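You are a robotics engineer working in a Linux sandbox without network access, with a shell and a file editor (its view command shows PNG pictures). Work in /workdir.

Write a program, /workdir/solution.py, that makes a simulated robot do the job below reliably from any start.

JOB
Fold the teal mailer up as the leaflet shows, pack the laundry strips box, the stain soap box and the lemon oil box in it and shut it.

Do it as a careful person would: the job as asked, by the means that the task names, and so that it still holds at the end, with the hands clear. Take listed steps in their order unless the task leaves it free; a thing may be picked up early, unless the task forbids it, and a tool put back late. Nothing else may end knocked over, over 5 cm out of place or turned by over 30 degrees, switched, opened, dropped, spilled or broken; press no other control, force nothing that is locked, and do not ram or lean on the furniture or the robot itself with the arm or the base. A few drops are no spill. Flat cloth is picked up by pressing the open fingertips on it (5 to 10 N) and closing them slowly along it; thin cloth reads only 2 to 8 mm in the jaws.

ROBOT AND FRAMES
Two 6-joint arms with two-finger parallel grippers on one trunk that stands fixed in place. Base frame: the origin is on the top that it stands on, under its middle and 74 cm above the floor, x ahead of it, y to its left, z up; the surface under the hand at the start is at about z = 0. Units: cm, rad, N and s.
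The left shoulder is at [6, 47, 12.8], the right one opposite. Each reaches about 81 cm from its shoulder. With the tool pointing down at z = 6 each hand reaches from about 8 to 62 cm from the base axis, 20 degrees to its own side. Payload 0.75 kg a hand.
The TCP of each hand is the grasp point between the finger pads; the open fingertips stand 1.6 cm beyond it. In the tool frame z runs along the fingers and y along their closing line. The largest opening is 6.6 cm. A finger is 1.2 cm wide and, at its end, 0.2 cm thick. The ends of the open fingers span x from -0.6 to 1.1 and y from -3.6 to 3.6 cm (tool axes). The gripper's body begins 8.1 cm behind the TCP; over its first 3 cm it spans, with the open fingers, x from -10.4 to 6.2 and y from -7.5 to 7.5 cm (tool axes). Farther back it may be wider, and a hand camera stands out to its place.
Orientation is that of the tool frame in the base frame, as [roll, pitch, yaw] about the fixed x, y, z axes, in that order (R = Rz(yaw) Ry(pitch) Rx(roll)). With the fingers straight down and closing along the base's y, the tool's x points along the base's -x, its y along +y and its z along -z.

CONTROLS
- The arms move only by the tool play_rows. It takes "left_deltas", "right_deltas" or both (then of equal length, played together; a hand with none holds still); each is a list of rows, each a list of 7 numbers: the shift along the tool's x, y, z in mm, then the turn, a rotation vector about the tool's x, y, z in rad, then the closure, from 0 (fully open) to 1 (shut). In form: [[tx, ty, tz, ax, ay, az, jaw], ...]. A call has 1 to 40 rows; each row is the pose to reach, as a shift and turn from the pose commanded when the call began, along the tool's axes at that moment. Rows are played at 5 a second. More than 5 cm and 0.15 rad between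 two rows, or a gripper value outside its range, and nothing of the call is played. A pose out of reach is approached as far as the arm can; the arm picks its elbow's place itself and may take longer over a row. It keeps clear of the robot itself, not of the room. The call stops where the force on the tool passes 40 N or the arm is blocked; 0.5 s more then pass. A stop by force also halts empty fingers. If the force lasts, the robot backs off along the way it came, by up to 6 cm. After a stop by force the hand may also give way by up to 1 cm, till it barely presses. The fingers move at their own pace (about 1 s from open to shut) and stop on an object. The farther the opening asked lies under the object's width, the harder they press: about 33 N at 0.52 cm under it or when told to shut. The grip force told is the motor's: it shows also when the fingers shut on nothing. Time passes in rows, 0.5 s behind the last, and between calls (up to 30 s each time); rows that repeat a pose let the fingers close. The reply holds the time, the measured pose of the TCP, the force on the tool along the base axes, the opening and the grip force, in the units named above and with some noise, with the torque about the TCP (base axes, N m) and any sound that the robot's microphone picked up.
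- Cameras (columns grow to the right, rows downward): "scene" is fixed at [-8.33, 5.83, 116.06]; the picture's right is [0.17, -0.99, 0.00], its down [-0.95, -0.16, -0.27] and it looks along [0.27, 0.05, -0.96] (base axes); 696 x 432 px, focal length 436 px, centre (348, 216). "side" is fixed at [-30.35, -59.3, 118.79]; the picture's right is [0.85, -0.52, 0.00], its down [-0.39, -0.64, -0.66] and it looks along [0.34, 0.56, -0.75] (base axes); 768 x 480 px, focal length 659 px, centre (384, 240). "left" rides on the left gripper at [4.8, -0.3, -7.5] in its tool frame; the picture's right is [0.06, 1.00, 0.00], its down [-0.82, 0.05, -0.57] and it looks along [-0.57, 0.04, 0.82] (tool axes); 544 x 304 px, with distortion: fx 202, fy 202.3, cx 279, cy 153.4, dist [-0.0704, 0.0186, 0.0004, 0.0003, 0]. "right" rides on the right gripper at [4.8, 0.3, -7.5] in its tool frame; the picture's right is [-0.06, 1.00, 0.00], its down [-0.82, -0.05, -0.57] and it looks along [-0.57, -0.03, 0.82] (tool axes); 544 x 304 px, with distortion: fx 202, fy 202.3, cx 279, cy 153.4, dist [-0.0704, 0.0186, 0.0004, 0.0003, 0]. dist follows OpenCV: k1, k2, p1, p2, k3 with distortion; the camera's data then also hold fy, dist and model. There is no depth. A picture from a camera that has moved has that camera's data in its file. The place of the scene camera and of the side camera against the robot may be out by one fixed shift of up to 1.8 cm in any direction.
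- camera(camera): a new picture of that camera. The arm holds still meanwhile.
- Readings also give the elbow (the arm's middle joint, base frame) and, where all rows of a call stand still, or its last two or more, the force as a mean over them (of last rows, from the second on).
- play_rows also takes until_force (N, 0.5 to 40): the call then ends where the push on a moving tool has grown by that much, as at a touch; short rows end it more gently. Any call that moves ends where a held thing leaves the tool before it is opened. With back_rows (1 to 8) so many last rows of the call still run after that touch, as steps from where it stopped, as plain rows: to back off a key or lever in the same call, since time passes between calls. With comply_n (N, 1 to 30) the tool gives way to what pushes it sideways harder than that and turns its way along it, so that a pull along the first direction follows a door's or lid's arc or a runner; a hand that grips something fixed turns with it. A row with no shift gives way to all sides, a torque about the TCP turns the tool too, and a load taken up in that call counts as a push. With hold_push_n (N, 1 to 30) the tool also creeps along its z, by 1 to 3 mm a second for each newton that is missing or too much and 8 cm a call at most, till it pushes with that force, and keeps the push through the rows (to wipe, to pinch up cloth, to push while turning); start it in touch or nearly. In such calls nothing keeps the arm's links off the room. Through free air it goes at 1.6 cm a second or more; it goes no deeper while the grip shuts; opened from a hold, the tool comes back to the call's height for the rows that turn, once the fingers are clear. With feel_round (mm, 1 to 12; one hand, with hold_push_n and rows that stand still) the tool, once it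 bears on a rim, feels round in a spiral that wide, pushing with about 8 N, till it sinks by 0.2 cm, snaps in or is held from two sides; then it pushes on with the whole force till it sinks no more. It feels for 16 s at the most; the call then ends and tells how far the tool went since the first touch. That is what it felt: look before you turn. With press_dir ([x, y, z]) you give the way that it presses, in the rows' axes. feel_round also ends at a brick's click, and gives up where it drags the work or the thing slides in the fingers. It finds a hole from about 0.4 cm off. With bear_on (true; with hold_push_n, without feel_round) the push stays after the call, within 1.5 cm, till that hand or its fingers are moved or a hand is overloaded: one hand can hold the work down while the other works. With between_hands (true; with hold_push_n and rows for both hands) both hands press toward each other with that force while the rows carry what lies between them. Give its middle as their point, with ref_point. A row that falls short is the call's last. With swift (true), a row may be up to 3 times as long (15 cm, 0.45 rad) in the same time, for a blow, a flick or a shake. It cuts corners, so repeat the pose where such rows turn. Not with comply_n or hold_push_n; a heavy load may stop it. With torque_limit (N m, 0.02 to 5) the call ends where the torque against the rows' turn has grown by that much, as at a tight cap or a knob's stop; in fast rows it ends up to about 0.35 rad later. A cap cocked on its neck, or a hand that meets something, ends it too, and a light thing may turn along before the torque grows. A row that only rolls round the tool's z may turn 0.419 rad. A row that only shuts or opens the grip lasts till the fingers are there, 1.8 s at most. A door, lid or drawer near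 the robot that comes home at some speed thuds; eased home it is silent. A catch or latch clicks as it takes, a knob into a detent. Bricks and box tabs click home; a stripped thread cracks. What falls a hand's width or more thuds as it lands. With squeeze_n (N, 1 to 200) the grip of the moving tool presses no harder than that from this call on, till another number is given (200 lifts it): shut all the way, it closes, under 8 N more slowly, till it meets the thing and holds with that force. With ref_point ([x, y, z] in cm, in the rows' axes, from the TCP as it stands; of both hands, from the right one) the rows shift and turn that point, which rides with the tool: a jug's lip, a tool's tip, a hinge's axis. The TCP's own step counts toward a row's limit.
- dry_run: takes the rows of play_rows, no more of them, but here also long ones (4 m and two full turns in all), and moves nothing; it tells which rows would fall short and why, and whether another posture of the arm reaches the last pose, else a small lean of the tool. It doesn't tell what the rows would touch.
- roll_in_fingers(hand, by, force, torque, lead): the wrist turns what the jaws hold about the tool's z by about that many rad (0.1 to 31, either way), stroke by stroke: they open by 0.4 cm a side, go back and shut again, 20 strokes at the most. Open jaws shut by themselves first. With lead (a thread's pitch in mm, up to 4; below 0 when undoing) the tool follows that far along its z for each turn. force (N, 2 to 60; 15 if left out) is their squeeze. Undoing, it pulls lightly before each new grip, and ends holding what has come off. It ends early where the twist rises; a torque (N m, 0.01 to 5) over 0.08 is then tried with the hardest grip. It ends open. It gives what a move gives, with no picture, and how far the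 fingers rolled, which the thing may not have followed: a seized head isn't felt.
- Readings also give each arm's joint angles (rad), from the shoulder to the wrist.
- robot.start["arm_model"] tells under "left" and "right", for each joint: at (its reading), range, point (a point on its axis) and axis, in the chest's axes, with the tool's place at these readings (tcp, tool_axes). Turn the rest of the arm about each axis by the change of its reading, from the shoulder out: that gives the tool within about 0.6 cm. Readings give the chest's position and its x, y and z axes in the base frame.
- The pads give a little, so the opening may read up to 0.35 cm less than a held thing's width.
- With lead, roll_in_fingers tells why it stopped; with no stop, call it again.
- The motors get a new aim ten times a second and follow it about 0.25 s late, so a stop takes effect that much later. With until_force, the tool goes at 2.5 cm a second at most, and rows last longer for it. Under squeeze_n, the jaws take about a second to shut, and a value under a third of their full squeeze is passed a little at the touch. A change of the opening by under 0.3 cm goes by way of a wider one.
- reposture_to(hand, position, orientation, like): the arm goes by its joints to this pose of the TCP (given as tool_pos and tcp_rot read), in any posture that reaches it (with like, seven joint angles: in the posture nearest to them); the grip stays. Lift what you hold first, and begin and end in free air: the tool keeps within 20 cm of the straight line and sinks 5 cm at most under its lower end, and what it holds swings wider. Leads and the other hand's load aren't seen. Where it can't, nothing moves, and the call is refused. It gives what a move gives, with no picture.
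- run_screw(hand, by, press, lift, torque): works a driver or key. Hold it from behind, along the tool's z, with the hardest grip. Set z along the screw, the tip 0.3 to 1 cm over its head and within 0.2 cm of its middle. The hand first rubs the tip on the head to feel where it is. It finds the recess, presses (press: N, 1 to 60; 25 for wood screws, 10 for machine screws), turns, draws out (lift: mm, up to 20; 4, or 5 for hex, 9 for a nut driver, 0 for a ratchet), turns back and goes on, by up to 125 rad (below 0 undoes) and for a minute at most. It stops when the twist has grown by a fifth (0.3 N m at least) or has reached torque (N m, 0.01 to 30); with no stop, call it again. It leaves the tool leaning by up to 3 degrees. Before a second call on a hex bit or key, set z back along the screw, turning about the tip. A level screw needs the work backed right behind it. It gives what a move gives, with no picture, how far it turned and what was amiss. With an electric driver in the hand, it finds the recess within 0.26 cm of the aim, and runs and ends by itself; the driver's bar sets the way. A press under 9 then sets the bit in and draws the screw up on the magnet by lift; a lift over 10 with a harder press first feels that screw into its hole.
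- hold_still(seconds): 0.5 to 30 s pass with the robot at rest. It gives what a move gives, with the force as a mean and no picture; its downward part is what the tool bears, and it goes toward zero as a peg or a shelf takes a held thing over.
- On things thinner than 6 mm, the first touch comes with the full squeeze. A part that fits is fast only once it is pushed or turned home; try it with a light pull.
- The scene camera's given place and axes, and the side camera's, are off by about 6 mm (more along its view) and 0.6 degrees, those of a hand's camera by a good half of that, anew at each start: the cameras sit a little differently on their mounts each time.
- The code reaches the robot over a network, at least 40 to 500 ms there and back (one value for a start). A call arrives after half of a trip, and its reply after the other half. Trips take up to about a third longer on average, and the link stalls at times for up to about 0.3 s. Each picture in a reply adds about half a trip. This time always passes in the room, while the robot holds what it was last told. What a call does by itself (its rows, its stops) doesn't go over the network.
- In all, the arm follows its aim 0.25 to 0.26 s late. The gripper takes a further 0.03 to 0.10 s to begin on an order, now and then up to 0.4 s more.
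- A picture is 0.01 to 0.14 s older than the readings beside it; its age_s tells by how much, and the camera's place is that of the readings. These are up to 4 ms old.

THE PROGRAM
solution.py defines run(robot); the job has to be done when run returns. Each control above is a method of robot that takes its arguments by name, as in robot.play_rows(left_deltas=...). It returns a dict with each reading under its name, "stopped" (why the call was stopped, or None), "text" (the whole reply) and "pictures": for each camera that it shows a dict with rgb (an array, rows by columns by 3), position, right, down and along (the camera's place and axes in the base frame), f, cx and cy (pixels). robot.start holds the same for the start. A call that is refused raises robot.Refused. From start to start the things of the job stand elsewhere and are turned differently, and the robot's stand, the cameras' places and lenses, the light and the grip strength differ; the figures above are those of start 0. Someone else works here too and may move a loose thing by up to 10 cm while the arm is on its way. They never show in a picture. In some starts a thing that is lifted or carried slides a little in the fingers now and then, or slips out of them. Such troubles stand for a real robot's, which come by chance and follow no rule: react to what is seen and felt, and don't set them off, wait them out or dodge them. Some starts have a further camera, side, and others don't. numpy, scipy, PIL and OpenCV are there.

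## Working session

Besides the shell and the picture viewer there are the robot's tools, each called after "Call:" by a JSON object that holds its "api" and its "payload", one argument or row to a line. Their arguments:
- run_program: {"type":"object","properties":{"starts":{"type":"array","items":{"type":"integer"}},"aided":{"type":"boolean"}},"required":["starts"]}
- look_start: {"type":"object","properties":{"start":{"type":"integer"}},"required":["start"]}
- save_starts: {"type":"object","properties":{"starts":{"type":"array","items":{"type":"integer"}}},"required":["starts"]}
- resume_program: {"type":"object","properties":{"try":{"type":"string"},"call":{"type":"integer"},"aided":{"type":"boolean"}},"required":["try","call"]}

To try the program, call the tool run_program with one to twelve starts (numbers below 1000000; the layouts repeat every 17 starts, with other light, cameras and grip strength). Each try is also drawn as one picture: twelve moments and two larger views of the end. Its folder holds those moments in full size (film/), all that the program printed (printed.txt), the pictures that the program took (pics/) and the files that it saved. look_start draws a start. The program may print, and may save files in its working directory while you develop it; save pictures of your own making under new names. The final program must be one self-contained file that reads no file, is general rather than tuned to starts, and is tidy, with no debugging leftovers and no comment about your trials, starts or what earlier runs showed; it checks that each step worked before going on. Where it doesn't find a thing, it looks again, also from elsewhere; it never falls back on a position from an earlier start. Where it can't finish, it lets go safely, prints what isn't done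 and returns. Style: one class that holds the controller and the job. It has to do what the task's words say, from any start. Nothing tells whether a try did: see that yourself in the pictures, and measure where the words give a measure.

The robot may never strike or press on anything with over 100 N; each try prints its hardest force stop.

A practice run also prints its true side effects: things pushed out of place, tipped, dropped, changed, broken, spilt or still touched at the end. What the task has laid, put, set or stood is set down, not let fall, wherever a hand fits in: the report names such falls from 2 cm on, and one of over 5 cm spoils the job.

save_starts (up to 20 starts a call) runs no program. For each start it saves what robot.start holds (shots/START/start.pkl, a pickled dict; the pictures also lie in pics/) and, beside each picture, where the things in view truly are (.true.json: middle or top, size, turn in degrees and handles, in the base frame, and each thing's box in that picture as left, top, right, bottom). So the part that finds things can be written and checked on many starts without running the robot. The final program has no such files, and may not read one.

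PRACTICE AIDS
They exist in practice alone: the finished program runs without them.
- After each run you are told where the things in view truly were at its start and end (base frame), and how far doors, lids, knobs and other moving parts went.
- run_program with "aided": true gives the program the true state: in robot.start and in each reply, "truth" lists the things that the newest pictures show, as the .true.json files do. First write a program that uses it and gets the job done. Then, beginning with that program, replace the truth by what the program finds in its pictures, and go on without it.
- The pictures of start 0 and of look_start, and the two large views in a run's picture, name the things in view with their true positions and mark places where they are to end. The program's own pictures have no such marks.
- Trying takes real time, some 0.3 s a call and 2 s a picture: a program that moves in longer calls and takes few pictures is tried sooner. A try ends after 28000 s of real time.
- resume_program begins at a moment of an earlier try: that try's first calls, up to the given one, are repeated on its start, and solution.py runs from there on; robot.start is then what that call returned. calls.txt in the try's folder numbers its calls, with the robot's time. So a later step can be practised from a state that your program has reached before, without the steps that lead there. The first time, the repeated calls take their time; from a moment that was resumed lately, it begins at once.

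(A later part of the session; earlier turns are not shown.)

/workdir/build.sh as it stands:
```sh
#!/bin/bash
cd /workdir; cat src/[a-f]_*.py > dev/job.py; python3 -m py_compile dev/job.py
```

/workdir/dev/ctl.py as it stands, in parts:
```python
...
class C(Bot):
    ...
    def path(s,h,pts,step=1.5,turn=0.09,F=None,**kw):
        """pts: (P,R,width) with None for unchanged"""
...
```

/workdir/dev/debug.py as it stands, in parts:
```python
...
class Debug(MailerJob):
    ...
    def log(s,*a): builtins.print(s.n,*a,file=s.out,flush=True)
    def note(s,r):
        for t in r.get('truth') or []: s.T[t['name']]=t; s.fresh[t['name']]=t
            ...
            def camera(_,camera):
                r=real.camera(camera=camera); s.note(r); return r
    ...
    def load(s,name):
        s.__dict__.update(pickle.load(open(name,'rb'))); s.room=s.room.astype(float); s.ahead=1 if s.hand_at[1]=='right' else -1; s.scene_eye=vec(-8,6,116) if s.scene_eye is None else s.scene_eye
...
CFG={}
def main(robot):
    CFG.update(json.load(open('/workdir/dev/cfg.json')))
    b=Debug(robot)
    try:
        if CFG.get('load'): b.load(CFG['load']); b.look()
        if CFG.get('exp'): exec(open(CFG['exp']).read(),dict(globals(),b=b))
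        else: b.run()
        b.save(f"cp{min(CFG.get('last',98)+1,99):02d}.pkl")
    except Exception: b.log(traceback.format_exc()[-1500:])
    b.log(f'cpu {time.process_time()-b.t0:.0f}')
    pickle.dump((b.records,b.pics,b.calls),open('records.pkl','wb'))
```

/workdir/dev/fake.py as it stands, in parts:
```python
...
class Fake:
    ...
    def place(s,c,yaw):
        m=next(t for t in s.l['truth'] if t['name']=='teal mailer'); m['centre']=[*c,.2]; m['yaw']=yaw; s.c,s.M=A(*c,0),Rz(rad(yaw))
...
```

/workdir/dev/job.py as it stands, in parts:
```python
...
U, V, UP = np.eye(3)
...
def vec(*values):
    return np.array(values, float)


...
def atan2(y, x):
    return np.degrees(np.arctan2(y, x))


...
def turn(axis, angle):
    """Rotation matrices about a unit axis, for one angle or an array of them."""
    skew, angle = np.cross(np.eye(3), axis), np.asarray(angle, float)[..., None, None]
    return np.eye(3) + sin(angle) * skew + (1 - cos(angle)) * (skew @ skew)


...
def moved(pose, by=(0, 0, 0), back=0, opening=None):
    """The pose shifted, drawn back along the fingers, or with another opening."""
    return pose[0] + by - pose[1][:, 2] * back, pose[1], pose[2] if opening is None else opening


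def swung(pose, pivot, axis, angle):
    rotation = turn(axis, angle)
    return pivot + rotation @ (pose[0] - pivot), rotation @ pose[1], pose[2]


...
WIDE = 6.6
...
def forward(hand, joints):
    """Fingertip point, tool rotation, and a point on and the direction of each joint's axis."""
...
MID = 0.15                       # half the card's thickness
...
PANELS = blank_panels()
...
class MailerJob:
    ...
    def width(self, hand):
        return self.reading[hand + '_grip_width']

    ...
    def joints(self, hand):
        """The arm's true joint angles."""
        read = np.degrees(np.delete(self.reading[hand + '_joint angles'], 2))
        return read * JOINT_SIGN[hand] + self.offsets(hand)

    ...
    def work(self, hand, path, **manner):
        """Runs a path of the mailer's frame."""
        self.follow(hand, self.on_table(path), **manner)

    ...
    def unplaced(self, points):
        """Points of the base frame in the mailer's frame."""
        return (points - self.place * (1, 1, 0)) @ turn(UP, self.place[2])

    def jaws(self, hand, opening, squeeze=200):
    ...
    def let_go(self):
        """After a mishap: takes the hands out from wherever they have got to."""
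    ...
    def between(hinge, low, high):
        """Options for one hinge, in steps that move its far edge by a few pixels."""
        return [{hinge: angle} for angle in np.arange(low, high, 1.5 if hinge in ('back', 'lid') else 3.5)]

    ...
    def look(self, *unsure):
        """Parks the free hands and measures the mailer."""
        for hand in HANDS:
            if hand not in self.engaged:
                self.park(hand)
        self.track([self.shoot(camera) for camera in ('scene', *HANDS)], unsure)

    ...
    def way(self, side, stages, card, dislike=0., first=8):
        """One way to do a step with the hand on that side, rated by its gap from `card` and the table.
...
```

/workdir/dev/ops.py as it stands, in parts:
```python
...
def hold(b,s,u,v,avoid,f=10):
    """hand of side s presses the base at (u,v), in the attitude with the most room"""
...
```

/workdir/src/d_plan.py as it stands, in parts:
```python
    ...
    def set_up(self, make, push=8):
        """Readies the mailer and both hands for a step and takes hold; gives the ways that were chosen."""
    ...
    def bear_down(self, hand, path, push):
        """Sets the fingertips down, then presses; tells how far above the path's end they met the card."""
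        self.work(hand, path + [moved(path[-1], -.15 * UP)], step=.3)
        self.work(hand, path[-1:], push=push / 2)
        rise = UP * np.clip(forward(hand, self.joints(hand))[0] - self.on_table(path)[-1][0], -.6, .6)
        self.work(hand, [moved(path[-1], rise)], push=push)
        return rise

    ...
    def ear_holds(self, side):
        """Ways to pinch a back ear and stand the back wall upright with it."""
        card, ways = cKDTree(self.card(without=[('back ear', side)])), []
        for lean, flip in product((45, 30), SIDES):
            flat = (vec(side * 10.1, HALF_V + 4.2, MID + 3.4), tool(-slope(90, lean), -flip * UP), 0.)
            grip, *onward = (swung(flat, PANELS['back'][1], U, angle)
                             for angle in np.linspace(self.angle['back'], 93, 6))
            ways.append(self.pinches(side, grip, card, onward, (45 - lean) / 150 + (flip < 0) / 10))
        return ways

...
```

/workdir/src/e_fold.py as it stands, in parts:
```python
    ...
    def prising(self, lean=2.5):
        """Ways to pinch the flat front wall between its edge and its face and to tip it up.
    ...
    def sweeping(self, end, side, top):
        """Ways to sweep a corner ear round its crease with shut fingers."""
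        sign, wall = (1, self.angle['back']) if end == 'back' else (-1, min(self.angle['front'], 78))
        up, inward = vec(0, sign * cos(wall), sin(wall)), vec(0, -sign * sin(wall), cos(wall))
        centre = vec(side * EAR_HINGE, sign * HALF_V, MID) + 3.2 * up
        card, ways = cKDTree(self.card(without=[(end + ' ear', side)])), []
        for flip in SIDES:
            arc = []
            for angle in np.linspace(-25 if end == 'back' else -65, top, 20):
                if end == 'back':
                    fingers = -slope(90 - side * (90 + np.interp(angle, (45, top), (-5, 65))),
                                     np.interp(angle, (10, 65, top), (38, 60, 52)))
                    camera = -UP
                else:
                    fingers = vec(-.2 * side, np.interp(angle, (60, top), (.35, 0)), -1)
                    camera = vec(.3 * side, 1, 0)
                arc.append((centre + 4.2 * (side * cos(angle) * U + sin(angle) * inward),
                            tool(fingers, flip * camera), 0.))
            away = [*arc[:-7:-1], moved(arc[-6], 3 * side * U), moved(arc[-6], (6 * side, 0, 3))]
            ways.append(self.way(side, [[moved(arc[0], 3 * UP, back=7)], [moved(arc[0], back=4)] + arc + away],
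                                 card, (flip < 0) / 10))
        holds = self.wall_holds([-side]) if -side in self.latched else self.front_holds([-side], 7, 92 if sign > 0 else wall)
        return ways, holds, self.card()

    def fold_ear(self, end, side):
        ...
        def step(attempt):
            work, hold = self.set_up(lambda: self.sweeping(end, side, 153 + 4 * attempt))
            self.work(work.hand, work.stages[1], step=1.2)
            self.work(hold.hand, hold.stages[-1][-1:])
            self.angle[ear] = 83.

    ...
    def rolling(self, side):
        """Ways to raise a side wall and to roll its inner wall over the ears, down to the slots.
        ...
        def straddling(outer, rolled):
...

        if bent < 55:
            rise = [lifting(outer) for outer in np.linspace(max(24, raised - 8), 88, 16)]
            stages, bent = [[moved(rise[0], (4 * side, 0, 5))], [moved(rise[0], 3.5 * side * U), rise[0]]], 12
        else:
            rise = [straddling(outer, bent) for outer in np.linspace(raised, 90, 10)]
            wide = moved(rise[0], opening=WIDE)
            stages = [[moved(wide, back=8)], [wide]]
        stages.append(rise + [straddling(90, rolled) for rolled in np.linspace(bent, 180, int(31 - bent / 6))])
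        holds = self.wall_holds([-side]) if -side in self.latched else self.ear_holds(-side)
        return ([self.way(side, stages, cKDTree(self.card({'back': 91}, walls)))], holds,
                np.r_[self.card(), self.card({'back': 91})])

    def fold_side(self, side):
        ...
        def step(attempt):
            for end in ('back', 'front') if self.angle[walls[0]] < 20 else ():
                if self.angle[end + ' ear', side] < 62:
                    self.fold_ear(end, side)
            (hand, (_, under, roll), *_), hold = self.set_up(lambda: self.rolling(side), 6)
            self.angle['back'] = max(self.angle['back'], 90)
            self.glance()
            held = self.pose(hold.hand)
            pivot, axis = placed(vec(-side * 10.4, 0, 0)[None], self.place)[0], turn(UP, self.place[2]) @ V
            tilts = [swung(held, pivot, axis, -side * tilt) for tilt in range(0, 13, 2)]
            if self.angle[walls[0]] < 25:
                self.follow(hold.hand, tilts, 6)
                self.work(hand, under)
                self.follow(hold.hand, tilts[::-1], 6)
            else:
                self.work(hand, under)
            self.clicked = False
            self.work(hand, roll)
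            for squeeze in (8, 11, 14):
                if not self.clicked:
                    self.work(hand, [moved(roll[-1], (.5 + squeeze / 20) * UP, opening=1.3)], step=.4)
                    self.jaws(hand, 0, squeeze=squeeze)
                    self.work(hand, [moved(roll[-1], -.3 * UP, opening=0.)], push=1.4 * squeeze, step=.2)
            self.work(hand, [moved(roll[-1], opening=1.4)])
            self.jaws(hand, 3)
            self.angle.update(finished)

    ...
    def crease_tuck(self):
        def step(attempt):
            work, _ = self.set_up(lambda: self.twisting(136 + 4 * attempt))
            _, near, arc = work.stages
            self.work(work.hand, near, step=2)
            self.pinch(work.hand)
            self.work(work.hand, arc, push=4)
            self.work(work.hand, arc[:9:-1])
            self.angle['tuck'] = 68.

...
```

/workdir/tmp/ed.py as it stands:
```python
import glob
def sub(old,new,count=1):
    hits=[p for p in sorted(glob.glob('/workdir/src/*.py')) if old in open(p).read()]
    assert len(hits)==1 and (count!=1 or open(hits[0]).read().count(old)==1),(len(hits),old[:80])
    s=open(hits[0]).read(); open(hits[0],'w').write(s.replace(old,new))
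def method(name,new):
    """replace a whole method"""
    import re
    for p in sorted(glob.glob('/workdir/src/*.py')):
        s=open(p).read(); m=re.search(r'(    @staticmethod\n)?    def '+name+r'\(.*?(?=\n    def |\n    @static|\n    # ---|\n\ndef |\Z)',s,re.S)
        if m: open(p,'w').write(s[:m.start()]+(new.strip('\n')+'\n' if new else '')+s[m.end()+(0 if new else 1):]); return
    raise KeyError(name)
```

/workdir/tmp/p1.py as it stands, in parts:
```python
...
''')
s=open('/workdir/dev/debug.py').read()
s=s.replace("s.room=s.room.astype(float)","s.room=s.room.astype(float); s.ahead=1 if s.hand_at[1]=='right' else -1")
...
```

View /workdir/tmp/a.png

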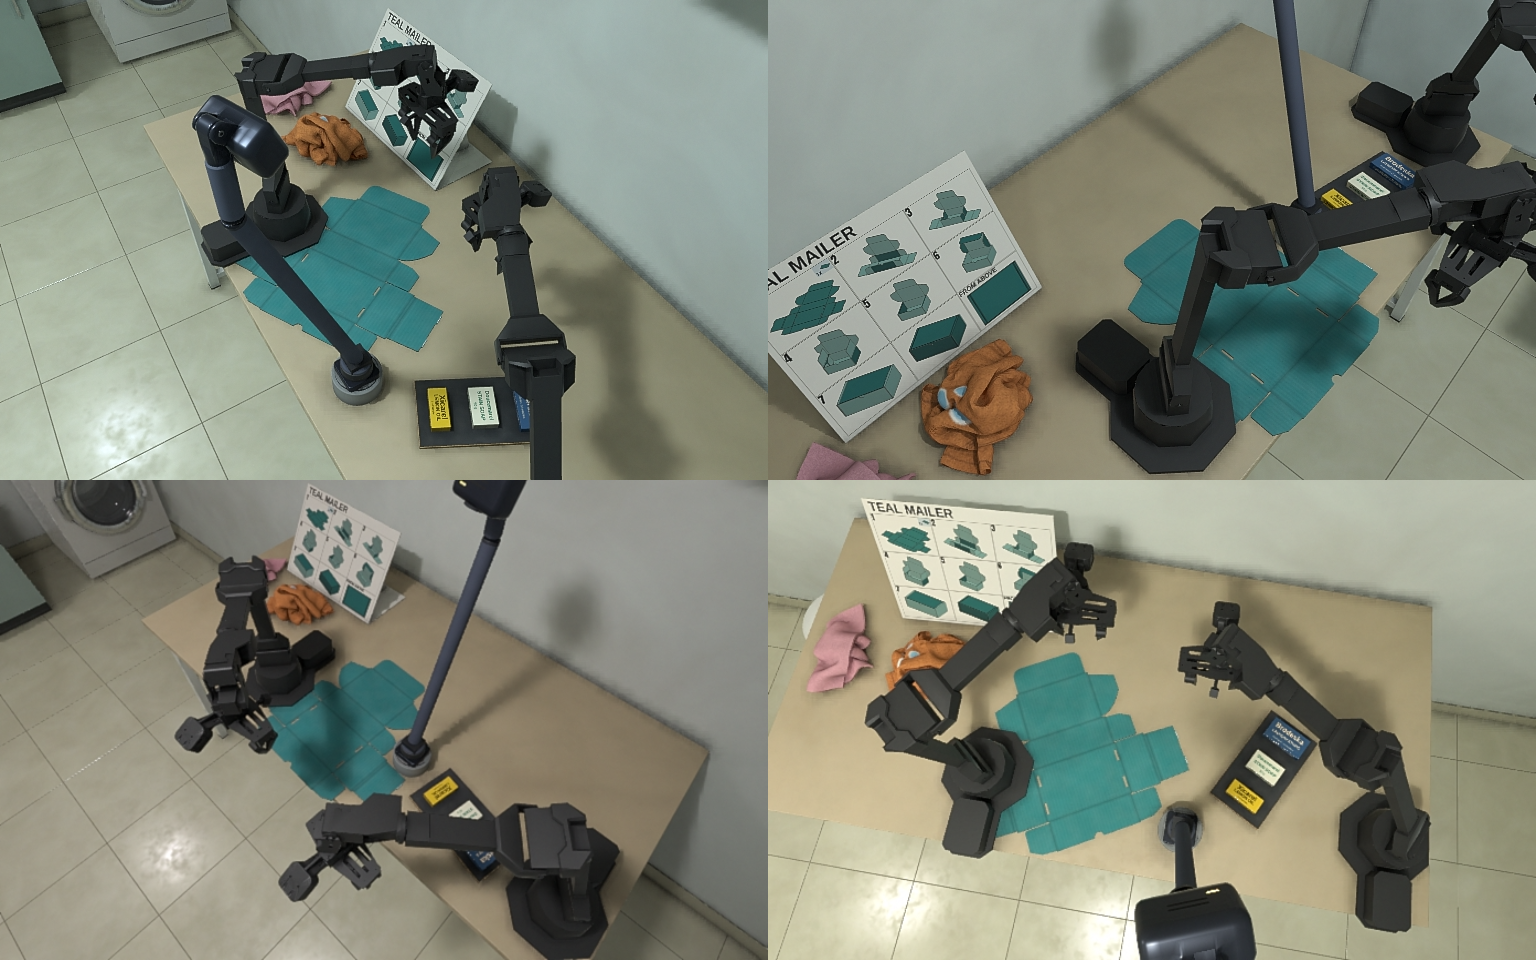

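```bash
cd /workdir; python3 - <<'EOF'
import pickle,numpy as np
def hit(i,c,px,py):
    p=pickle.load(open(f'shots/{i}/start.pkl','rb'))['pictures'][c]; k=p['rgb'].shape[1]/768
    d=np.array(p['along'])+(px*k-p['cx'])/p['f']*np.array(p['right'])+(py*k-p['cy'])/p['f']*np.array(p['down']); e=np.array(p['position']); t=-e[1]/d[1]
    print(i,c,px,py,np.round(e+t*d,1),'cm/px',round(t/p['f']*k,3))
for q in ((355,350),(300,290),(240,225),(222,170),(210,120),(250,135),(283,160),(215,98)): hit(0,'side',*q)
for q in ((1310-768,205),(1282-768,0)): hit(1,'side',*q)
EOF
python3 - <<'EOF'
s=open('/workdir/dev/debug.py').read()
s=s.replace("""    CFG.update(json.load(open('/workdir/dev/cfg.json')))
""","""    CFG.clear(); CFG.update(json.load(open('/workdir/dev/cfg.json')))
    for job_ in CFG.pop('jobs',[]):
        run,n=job_['at']; t=[float(l.split()[1]) for l in open(f'/workdir/runs/{run}/calls.txt') if l.split()[0]==str(n)][0]
        if abs(t-robot.start['time_s'])<job_.get('tol',1.5): CFG.update(job_); CFG['load']=f"/workdir/runs/{run}/cp{job_['cp']:02d}.pkl"; CFG.setdefault('first',job_['cp']); CFG['n']=n
""").replace("b.load(CFG['load']); b.look()","b.load(CFG['load']); b.n=CFG.get('n',b.n); b.look()")
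open('/workdir/dev/debug.py','w').write(s)
EOF
cat > tmp/e1.py <<'EOF'
def T(tag,hand,pic=True):
    if pic: r=b.robot.camera(camera=hand); b.n+=1; b.note(r)
    t=b.T
    R=b.reading; P,Rm=forward(hand,b.joints(hand))[:2]; M=turn(UP,b.place[2]); y=(M.T@Rm)[:,1]; y=y*np.sign(y[1])
    b.log(tag,'F',t['teal mailer front wall']['now'],'v %.2f'%b.unplaced(vec(*t['teal mailer']['centre']))[1],'tip',b.unplaced(P)[1:],'lean %.1f'%atan2(y[2],y[1]),'f',np.round(vec(*R[hand+'_force'])@M),'w',R[hand+'_grip_width'],'g',R[hand+'_gripper_force'])
    return cv2.resize(r['pictures'][hand]['rgb'][90:160,180:370,::-1],None,fx=1.6,fy=1.6,interpolation=cv2.INTER_CUBIC)
rows=[]
for lean,sq,push in((2.5,14,13),(4,14,13),(5.5,14,13),(3.5,22,13),(3.5,8,8)):
    (hand,(_,near,down,arc),*_),=b.set_up(lambda: b.prising(lean)); b.log('--',lean,sq,push)
    b.work(hand,near,step=2); rise=b.bear_down(hand,down,push); ims=[T('down',hand)]
    p=moved(down[0],rise); b.jaws(hand,5.0,squeeze=sq); ims.append(T('shut',hand)); w=b.width(hand)
    pivot=vec(0,p[0][1]+6.9-w/2-.2,MID)
    for a in (1.5,3,6,9):
        b.work(hand,[moved(swung(p,pivot,U,-a),opening=5.0)],push=push); ims.append(T(f'a{a}',hand))
    b.work(hand,[moved(p,.2*UP,opening=5.0)]); b.jaws(hand,WIDE); b.let_go(); b.look(b.between('front',0,50)); rows.append(np.hstack(ims))
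cv2.imwrite('x.png',np.vstack(rows))
EOF
cat > tmp/p.py <<'EOF'
import sys; sys.path.insert(0,'/workdir/tmp')
from ed import *
sub("self.sweeping(end, side, 153 + 4 * attempt)","self.sweeping(end, side, 170 + 3 * attempt)")
sub("for angle in np.linspace(-25 if end == 'back' else -65, top, 20):","for angle in np.linspace(-25 if end == 'back' else -65, top, 23):")
sub("away = [*arc[:-7:-1], moved(arc[-6], 3 * side * U), moved(arc[-6], (6 * side, 0, 3))]","away = [*arc[:-9:-1], moved(arc[-8], 3 * side * U), moved(arc[-8], (6 * side, 0, 3))]")
sub("""            grip, *onward = (swung(flat, PANELS['back'][1], U, angle)
                             for angle in np.linspace(self.angle['back'], 93, 6))
            ways.append(self.pinches(side, grip, card, onward, (45 - lean) / 150 + (flip < 0) / 10))
""","""            grip, *onward = (swung(flat, PANELS['back'][1], U, angle)
                             for angle in (*np.linspace(self.angle['back'], 82, 5), 92))
            ways.append(self.pinches(side, grip, card, onward[:-1], (45 - lean) / 150 + (flip < 0) / 10, onward[-1:]))
""")
method('pinches','''
    def pinches(self, side, pose, card, onward=(), dislike=0., last=()):
        """The way to pinch card at this pose and go on from there, with a last stage for later."""
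        stages = [[moved(pose, back=8, opening=3.5)], [moved(pose, opening=3.5)], [pose, *onward], list(last)]
        return self.way(side, stages, card, dislike, 4)
''')
sub("            _, near, arc = work.stages\n","            _, near, arc, _ = work.stages\n")
sub("""        stages.append(rise + [straddling(90, rolled) for rolled in np.linspace(bent, 180, int(31 - bent / 6))])
""","""        stages += [rise, [straddling(90, rolled) for rolled in np.linspace(bent, 180, int(31 - bent / 6))]]
""")
sub("""            (hand, (_, under, roll), *_), hold = self.set_up(lambda: self.rolling(side), 6)
            self.angle['back'] = max(self.angle['back'], 90)
""","""            (hand, (_, under, rise, roll), *_), hold = self.set_up(lambda: self.rolling(side), 6)
            self.angle['back'] = max(self.angle['back'], 80)
""")
sub("""            self.clicked = False
            self.work(hand, roll)
""","""            self.clicked = False
            self.work(hand, rise)
            if hold.stages[3]:
                self.work(hold.hand, hold.stages[3], push=6)
            self.work(hand, roll)
""")
EOF
python3 tmp/p.py; ./build.sh
cat > dev/cfg.json <<'EOF'
{"cheat":8,"jobs":[{"at":["059_start3",70],"cp":1,"exp":"/workdir/tmp/e1.py"},{"at":["059_start2",193],"cp":4,"last":16}]}
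EOF
grep -n "^70 \|^193 " runs/059_start3/calls.txt runs/059_start2/calls.txt
```

```text
0 side 355 350 [-0.7  0.  11.9] cm/px 0.188
0 side 300 290 [-9.6  0.  36.8] cm/px 0.155
0 side 240 225 [-16.3   0.   55.5] cm/px 0.13
0 side 222 170 [-16.8   0.   65.4] cm/px 0.119
0 side 210 120 [-16.7   0.   72.9] cm/px 0.11
0 side 250 135 [-12.6   0.   69. ] cm/px 0.117
0 side 283 160 [-9.1  0.  63.4] cm/px 0.125
0 side 215 98 [-15.6   0.   75.4] cm/px 0.108
1 side 542 205 [0.5 0.  9.6] cm/px 0.197
1 side 514 0 [-13.2   0.   47.6] cm/px 0.161
runs/059_start3/calls.txt:70:70 118.1 s camera
runs/059_start3/calls.txt:193:193 370.8 s play_rows
runs/059_start2/calls.txt:70:70 85.5 s camera
runs/059_start2/calls.txt:193:193 292.8 s camera
```

Call:
{"api": "resume_program", "payload": {
  "try": "059_start3",
  "call": 70,
  "aided": true
}}

```text
start 3: the program ran to its end; ended at 319 s after 143 calls; force stops 0; side effects: none; picture: runs/060_start3/film.png
truly, at the start (base frame, cm): teal mailer middle [6.5, 22.9, 0.2], turned -78.0 degrees; laundry strips box middle [26.9, -7.0, 1.7], turned -23.0 degrees; teal mailer inside top [6.9, 23.0, 0.3], turned -78.0 degrees; stain soap box middle [23.4, -15.4, 1.8], turned -23.0 degrees; lemon oil box middle [20.1, -23.2, 1.8], turned -23.0 degrees; small black board middle [23.5, -15.1, 0.5], turned -23.0 degrees; teal mailer tuck flap middle [35.0, 28.9, 0.2], turned to -0.0 degrees (shut 90.0, open 0.0); teal mailer lid middle [25.8, 27.0, 0.2], turned to -0.0 degrees (shut 90.0, open 0.0); teal mailer left lid wing middle [23.4, 38.6, 0.2], turned to 0.0 degrees (shut 90.0, open 0.0); teal mailer right lid wing middle [28.3, 15.4, 0.2], turned to 0.0 degrees (shut 90.0, open 0.0); teal mailer back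 wall middle [16.2, 24.9, 0.2], turned to -0.0 degrees (shut 90.0, open 0.0); teal mailer right inner wall middle [10.9, 1.7, 0.2], turned to 0.0 degrees (shut 90.0, open 0.0); teal mailer right back ear middle [18.7, 12.3, 0.2], turned to 0.0 degrees (shut 90.0, open 0.0); teal mailer right wall top middle [10.2, 5.5, 0.2], turned to 0.0 degrees (shut 90.0, open 0.0); teal mailer left back ear middle [13.4, 37.5, 0.2], turned to 0.0 degrees (shut 90.0, open 0.0); teal mailer right outer wall middle [9.4, 9.3, 0.2], turned to 0.0 degrees (shut 90.0, open 0.0)
truly, at the end (base frame, cm): teal mailer middle [25.9, 26.5, 0.2], turned -102.0 degrees; laundry strips box middle [27.0, -7.0, 1.7], turned -23.0 degrees; teal mailer inside top [26.3, 26.4, 0.3], turned -102.0 degrees; stain soap box middle [23.4, -15.4, 1.8], turned -23.0 degrees; lemon oil box middle [20.1, -23.2, 1.8], turned -23.0 degrees; teal mailer left outer wall middle [28.8, 40.1, 0.2], turned to 0.0 degrees (shut 90.0, open 0.0); teal mailer left wall top middle [29.6, 43.9, 0.2], turned to 0.0 degrees (shut 90.0, open 0.0); teal mailer left inner wall middle [30.4, 47.6, 0.2], turned to 0.0 degrees (shut 90.0, open 0.0); teal mailer left back ear middle [38.2, 37.0, 0.2], turned to 0.2 degrees (shut 90.0, open 0.0); teal mailer left front ear middle [19.0, 41.1, 0.2], turned to 0.0 degrees (shut 90.0, open 0.0); teal mailer right inner wall middle [21.4, 5.3, 0.2], turned to -0.0 degrees (shut 90.0, open 0.0); teal mailer right wall top middle [22.2, 9.1, 0.2], turned to -0.0 degrees (shut 90.0, open 0.0); teal mailer right back ear middle [32.8, 11.8, 0.2], turned to 0.2 degrees (shut 90.0, open 0.0); teal mailer right outer wall middle [23.0, 12.9, 0.2], turned to 0.0 degrees (shut 90.0, open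 0.0); teal mailer back wall middle [35.7, 24.4, 0.2], turned to 0.0 degrees (shut 90.0, open 0.0); teal mailer front wall middle [16.2, 28.5, 0.2], turned to -0.1 degrees (shut 90.0, open 0.0)
truly, parts that move: teal mailer tuck flap turns from 90 (shut) to 0 (open) degrees: -0 at the start, -0 to -0 on the way, 0 at the end; teal mailer lid turns from 90 (shut) to 0 (open) degrees: -0 at the start, -0 to -0 on the way, -0 at the end; teal mailer left lid wing turns from 90 (shut) to 0 (open) degrees: 0 at the start, 0 to 0.1 on the way, 0.1 at the end; teal mailer right lid wing turns from 90 (shut) to 0 (open) degrees: 0 at the start, 0 to 0.2 on the way, 0.1 at the end; teal mailer back wall turns from 90 (shut) to 0 (open) degrees: -0 at the start, -0 to -0 on the way, 0 at the end; teal mailer right inner wall turns from 90 (shut) to 0 (open) degrees: 0 at the start, 0 to 0 on the way, -0 at the end; teal mailer right back ear turns from 90 (shut) to 0 (open) degrees: 0 at the start, 0 to 0.2 on the way, 0.2 at the end; teal mailer right wall top turns from 90 (shut) to 0 (open) degrees: 0 at the start, 0 to 0 on the way, -0 at the end
```

```bash
cd /workdir; cat runs/060*/log.txt | cut -c1-150
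```

```text
73 look 25.9,26.0,-101 off 0.6,0.2,-1 
73   plan stay c0.6 left#5/8 m2.0 r1.0
77  glance 25.9,26.0,-101 off 0.6,0.2,-1 
77 -- 2.5 14 13
82 down F 0.0 v 0.53 tip [-10.59   0.09] lean 2.5 f [-0. -2. 18.] w 6.58 g 0.1
84 shut F 0.0 v 0.43 tip [-10.48   0.09] lean 2.7 f [-3. -1. 20.] w 6.01 g 12.2
86 a1.5 F 1.6 v 0.43 tip [-10.51   0.2 ] lean 1.2 f [-4. -1. 12.] w 6.01 g 12.5
88 a3 F 3.0 v 0.43 tip [-10.47   0.31] lean -0.2 f [-3. -1. 11.] w 6.01 g 12.1
90 a6 F 5.7 v 0.43 tip [-10.5    0.47] lean -3.0 f [-4. -2. 14.] w 6.03 g 11.9
92 a9 F 9.0 v 0.43 tip [-10.4    0.74] lean -6.3 f [-6. -3. 16.] w 6.03 g 11.9
101 look 25.8,26.0,-101 off 0.6,0.2,-1 
101   plan stay c0.7 left#5/8 m2.1 r1.0
105  glance 25.8,26.0,-101 off 0.6,0.2,-1 
105 -- 4 14 13
110 down F -0.0 v 0.57 tip [-10.65   0.19] lean 4.0 f [-1.  1. 14.] w 6.58 g 0.1
112 shut F 0.0 v 0.38 tip [-11.35   0.09] lean 3.3 f [-2. -8. 25.] w 5.21 g 6.9
114 a1.5 F 0.0 v 0.49 tip [-11.08   0.14] lean 2.1 f [-4. -7. 13.] w 4.9 g 0.1
116 a3 F 0.0 v 0.49 tip [-11.09   0.23] lean 0.4 f [-3. -6. 10.] w 4.91 g 0.1
118 a6 F 0.0 v 0.59 tip [-11.07   0.37] lean -2.4 f [-3. -4.  7.] w 4.93 g 0.1
120 a9 F 0.0 v 0.67 tip [-10.94   0.5 ] lean -5.5 f [-1. -3.  4.] w 4.96 g 0.1
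129 look 26.0,26.0,-101 off 0.6,0.2,-0 
129   plan stay c0.7 left#5/8 m2.2 r0.9
133  glance 26.0,26.0,-101 off 0.6,0.2,-0 
133 -- 5.5 14 13
138 down F -0.0 v 0.55 tip [-10.61   0.28] lean 5.6 f [ 3.  3. 11.] w 6.56 g 0.1
140 shut F -0.0 v 0.55 tip [-11.34   0.18] lean 4.9 f [ 3. -6. 13.] w 5.11 g 3.0
142 a1.5 F 0.0 v 0.75 tip [-11.14   0.09] lean 3.3 f [-1. -5.  9.] w 4.91 g 0.2
144 a3 F 0.0 v 0.92 tip [-10.95   0.14] lean 2.1 f [-1. -2.  6.] w 4.98 g 0.1
146 a6 F 0.0 v 1.00 tip [-10.9    0.29] lean -0.8 f [-1. -2.  2.] w 4.99 g 0.1
148 a9 F 0.0 v 1.00 tip [-10.88   0.48] lean -4.1 f [-2. -2. -0.] w 4.99 g 0.0
157 look 26.5,26.2,-101 off 0.6,0.2,-1 
157   plan stay c0.9 left#5/8 m2.1 r1.0
161  glance 26.5,26.2,-101 off 0.6,0.2,-1 
161 -- 3.5 22 13
166 down F 0.0 v 0.57 tip [-10.73   0.12] lean 3.2 f [-2. -2. 20.] w 6.61 g 0.4
168 shut F 0.0 v 0.28 tip [-11.01   0.08] lean 3.1 f [-3. -5. 23.] w 5.4 g 10.6
170 a1.5 F 1.5 v 0.28 tip [-10.96   0.19] lean 1.6 f [-3. -6. 13.] w 5.34 g 9.6
172 a3 F 2.7 v 0.28 tip [-10.91   0.31] lean 0.3 f [-5. -6. 15.] w 5.34 g 9.4
174 a6 F 0.0 v 0.28 tip [-10.83   0.37] lean -2.8 f [-3. -4. 13.] w 4.95 g 0.1
176 a9 F 0.0 v 0.28 tip [-10.79   0.53] lean -5.6 f [-1. -2.  5.] w 5.0 g 0.0
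185 look 25.9,26.3,-101 off 0.5,0.1,-1 
185   plan stay c0.6 left#5/8 m2.1 r0.9
189  glance 25.8,26.3,-101 off 0.6,0.1,-1 
189 -- 3.5 8 8
194 down F -0.1 v 0.54 tip [-10.75   0.14] lean 3.3 f [-2. -2. 20.] w 6.59 g 0.0
196 shut F 0.0 v 0.24 tip [-11.18   0.09] lean 3.0 f [-4. -7. 20.] w 5.68 g 5.4
198 a1.5 F 0.0 v 0.44 tip [-10.82   0.15] lean 1.6 f [-5. -6. 15.] w 5.25 g 6.8
200 a3 F 0.0 v 0.44 tip [-10.82   0.26] lean 0.3 f [-3. -3. 10.] w 5.16 g 4.0
202 a6 F 3.0 v 0.44 tip [-10.83   0.46] lean -2.7 f [-1. -4.  4.] w 5.15 g 4.4
204 a9 F 0.0 v 0.44 tip [-10.73   0.53] lean -5.8 f [-1. -1. -0.] w 5.02 g 0.1
213 look 25.3,26.3,-101 off 0.6,0.2,-1 
213 cpu 8
```

```bash
cd /workdir; ls; cat dev/cfg.json; wc -l src/*.py; ls runs | tail -8
```

```text
build.sh
dev
pics
runs
shots
solution.py
src
start0
tmp
{"cheat":8,"jobs":[{"at":["059_start3",70],"cp":1,"exp":"/workdir/tmp/e1.py"},{"at":["059_start2",193],"cp":4,"last":16}]}
  343 src/a_base.py
  239 src/b_arms.py
  379 src/c_eyes.py
  232 src/d_plan.py
  321 src/e_fold.py
  144 src/f_pack.py
 1658 total
055_start2
056_start2
057_start2
058_start2
059_start1
059_start2
059_start3
060_start3
```

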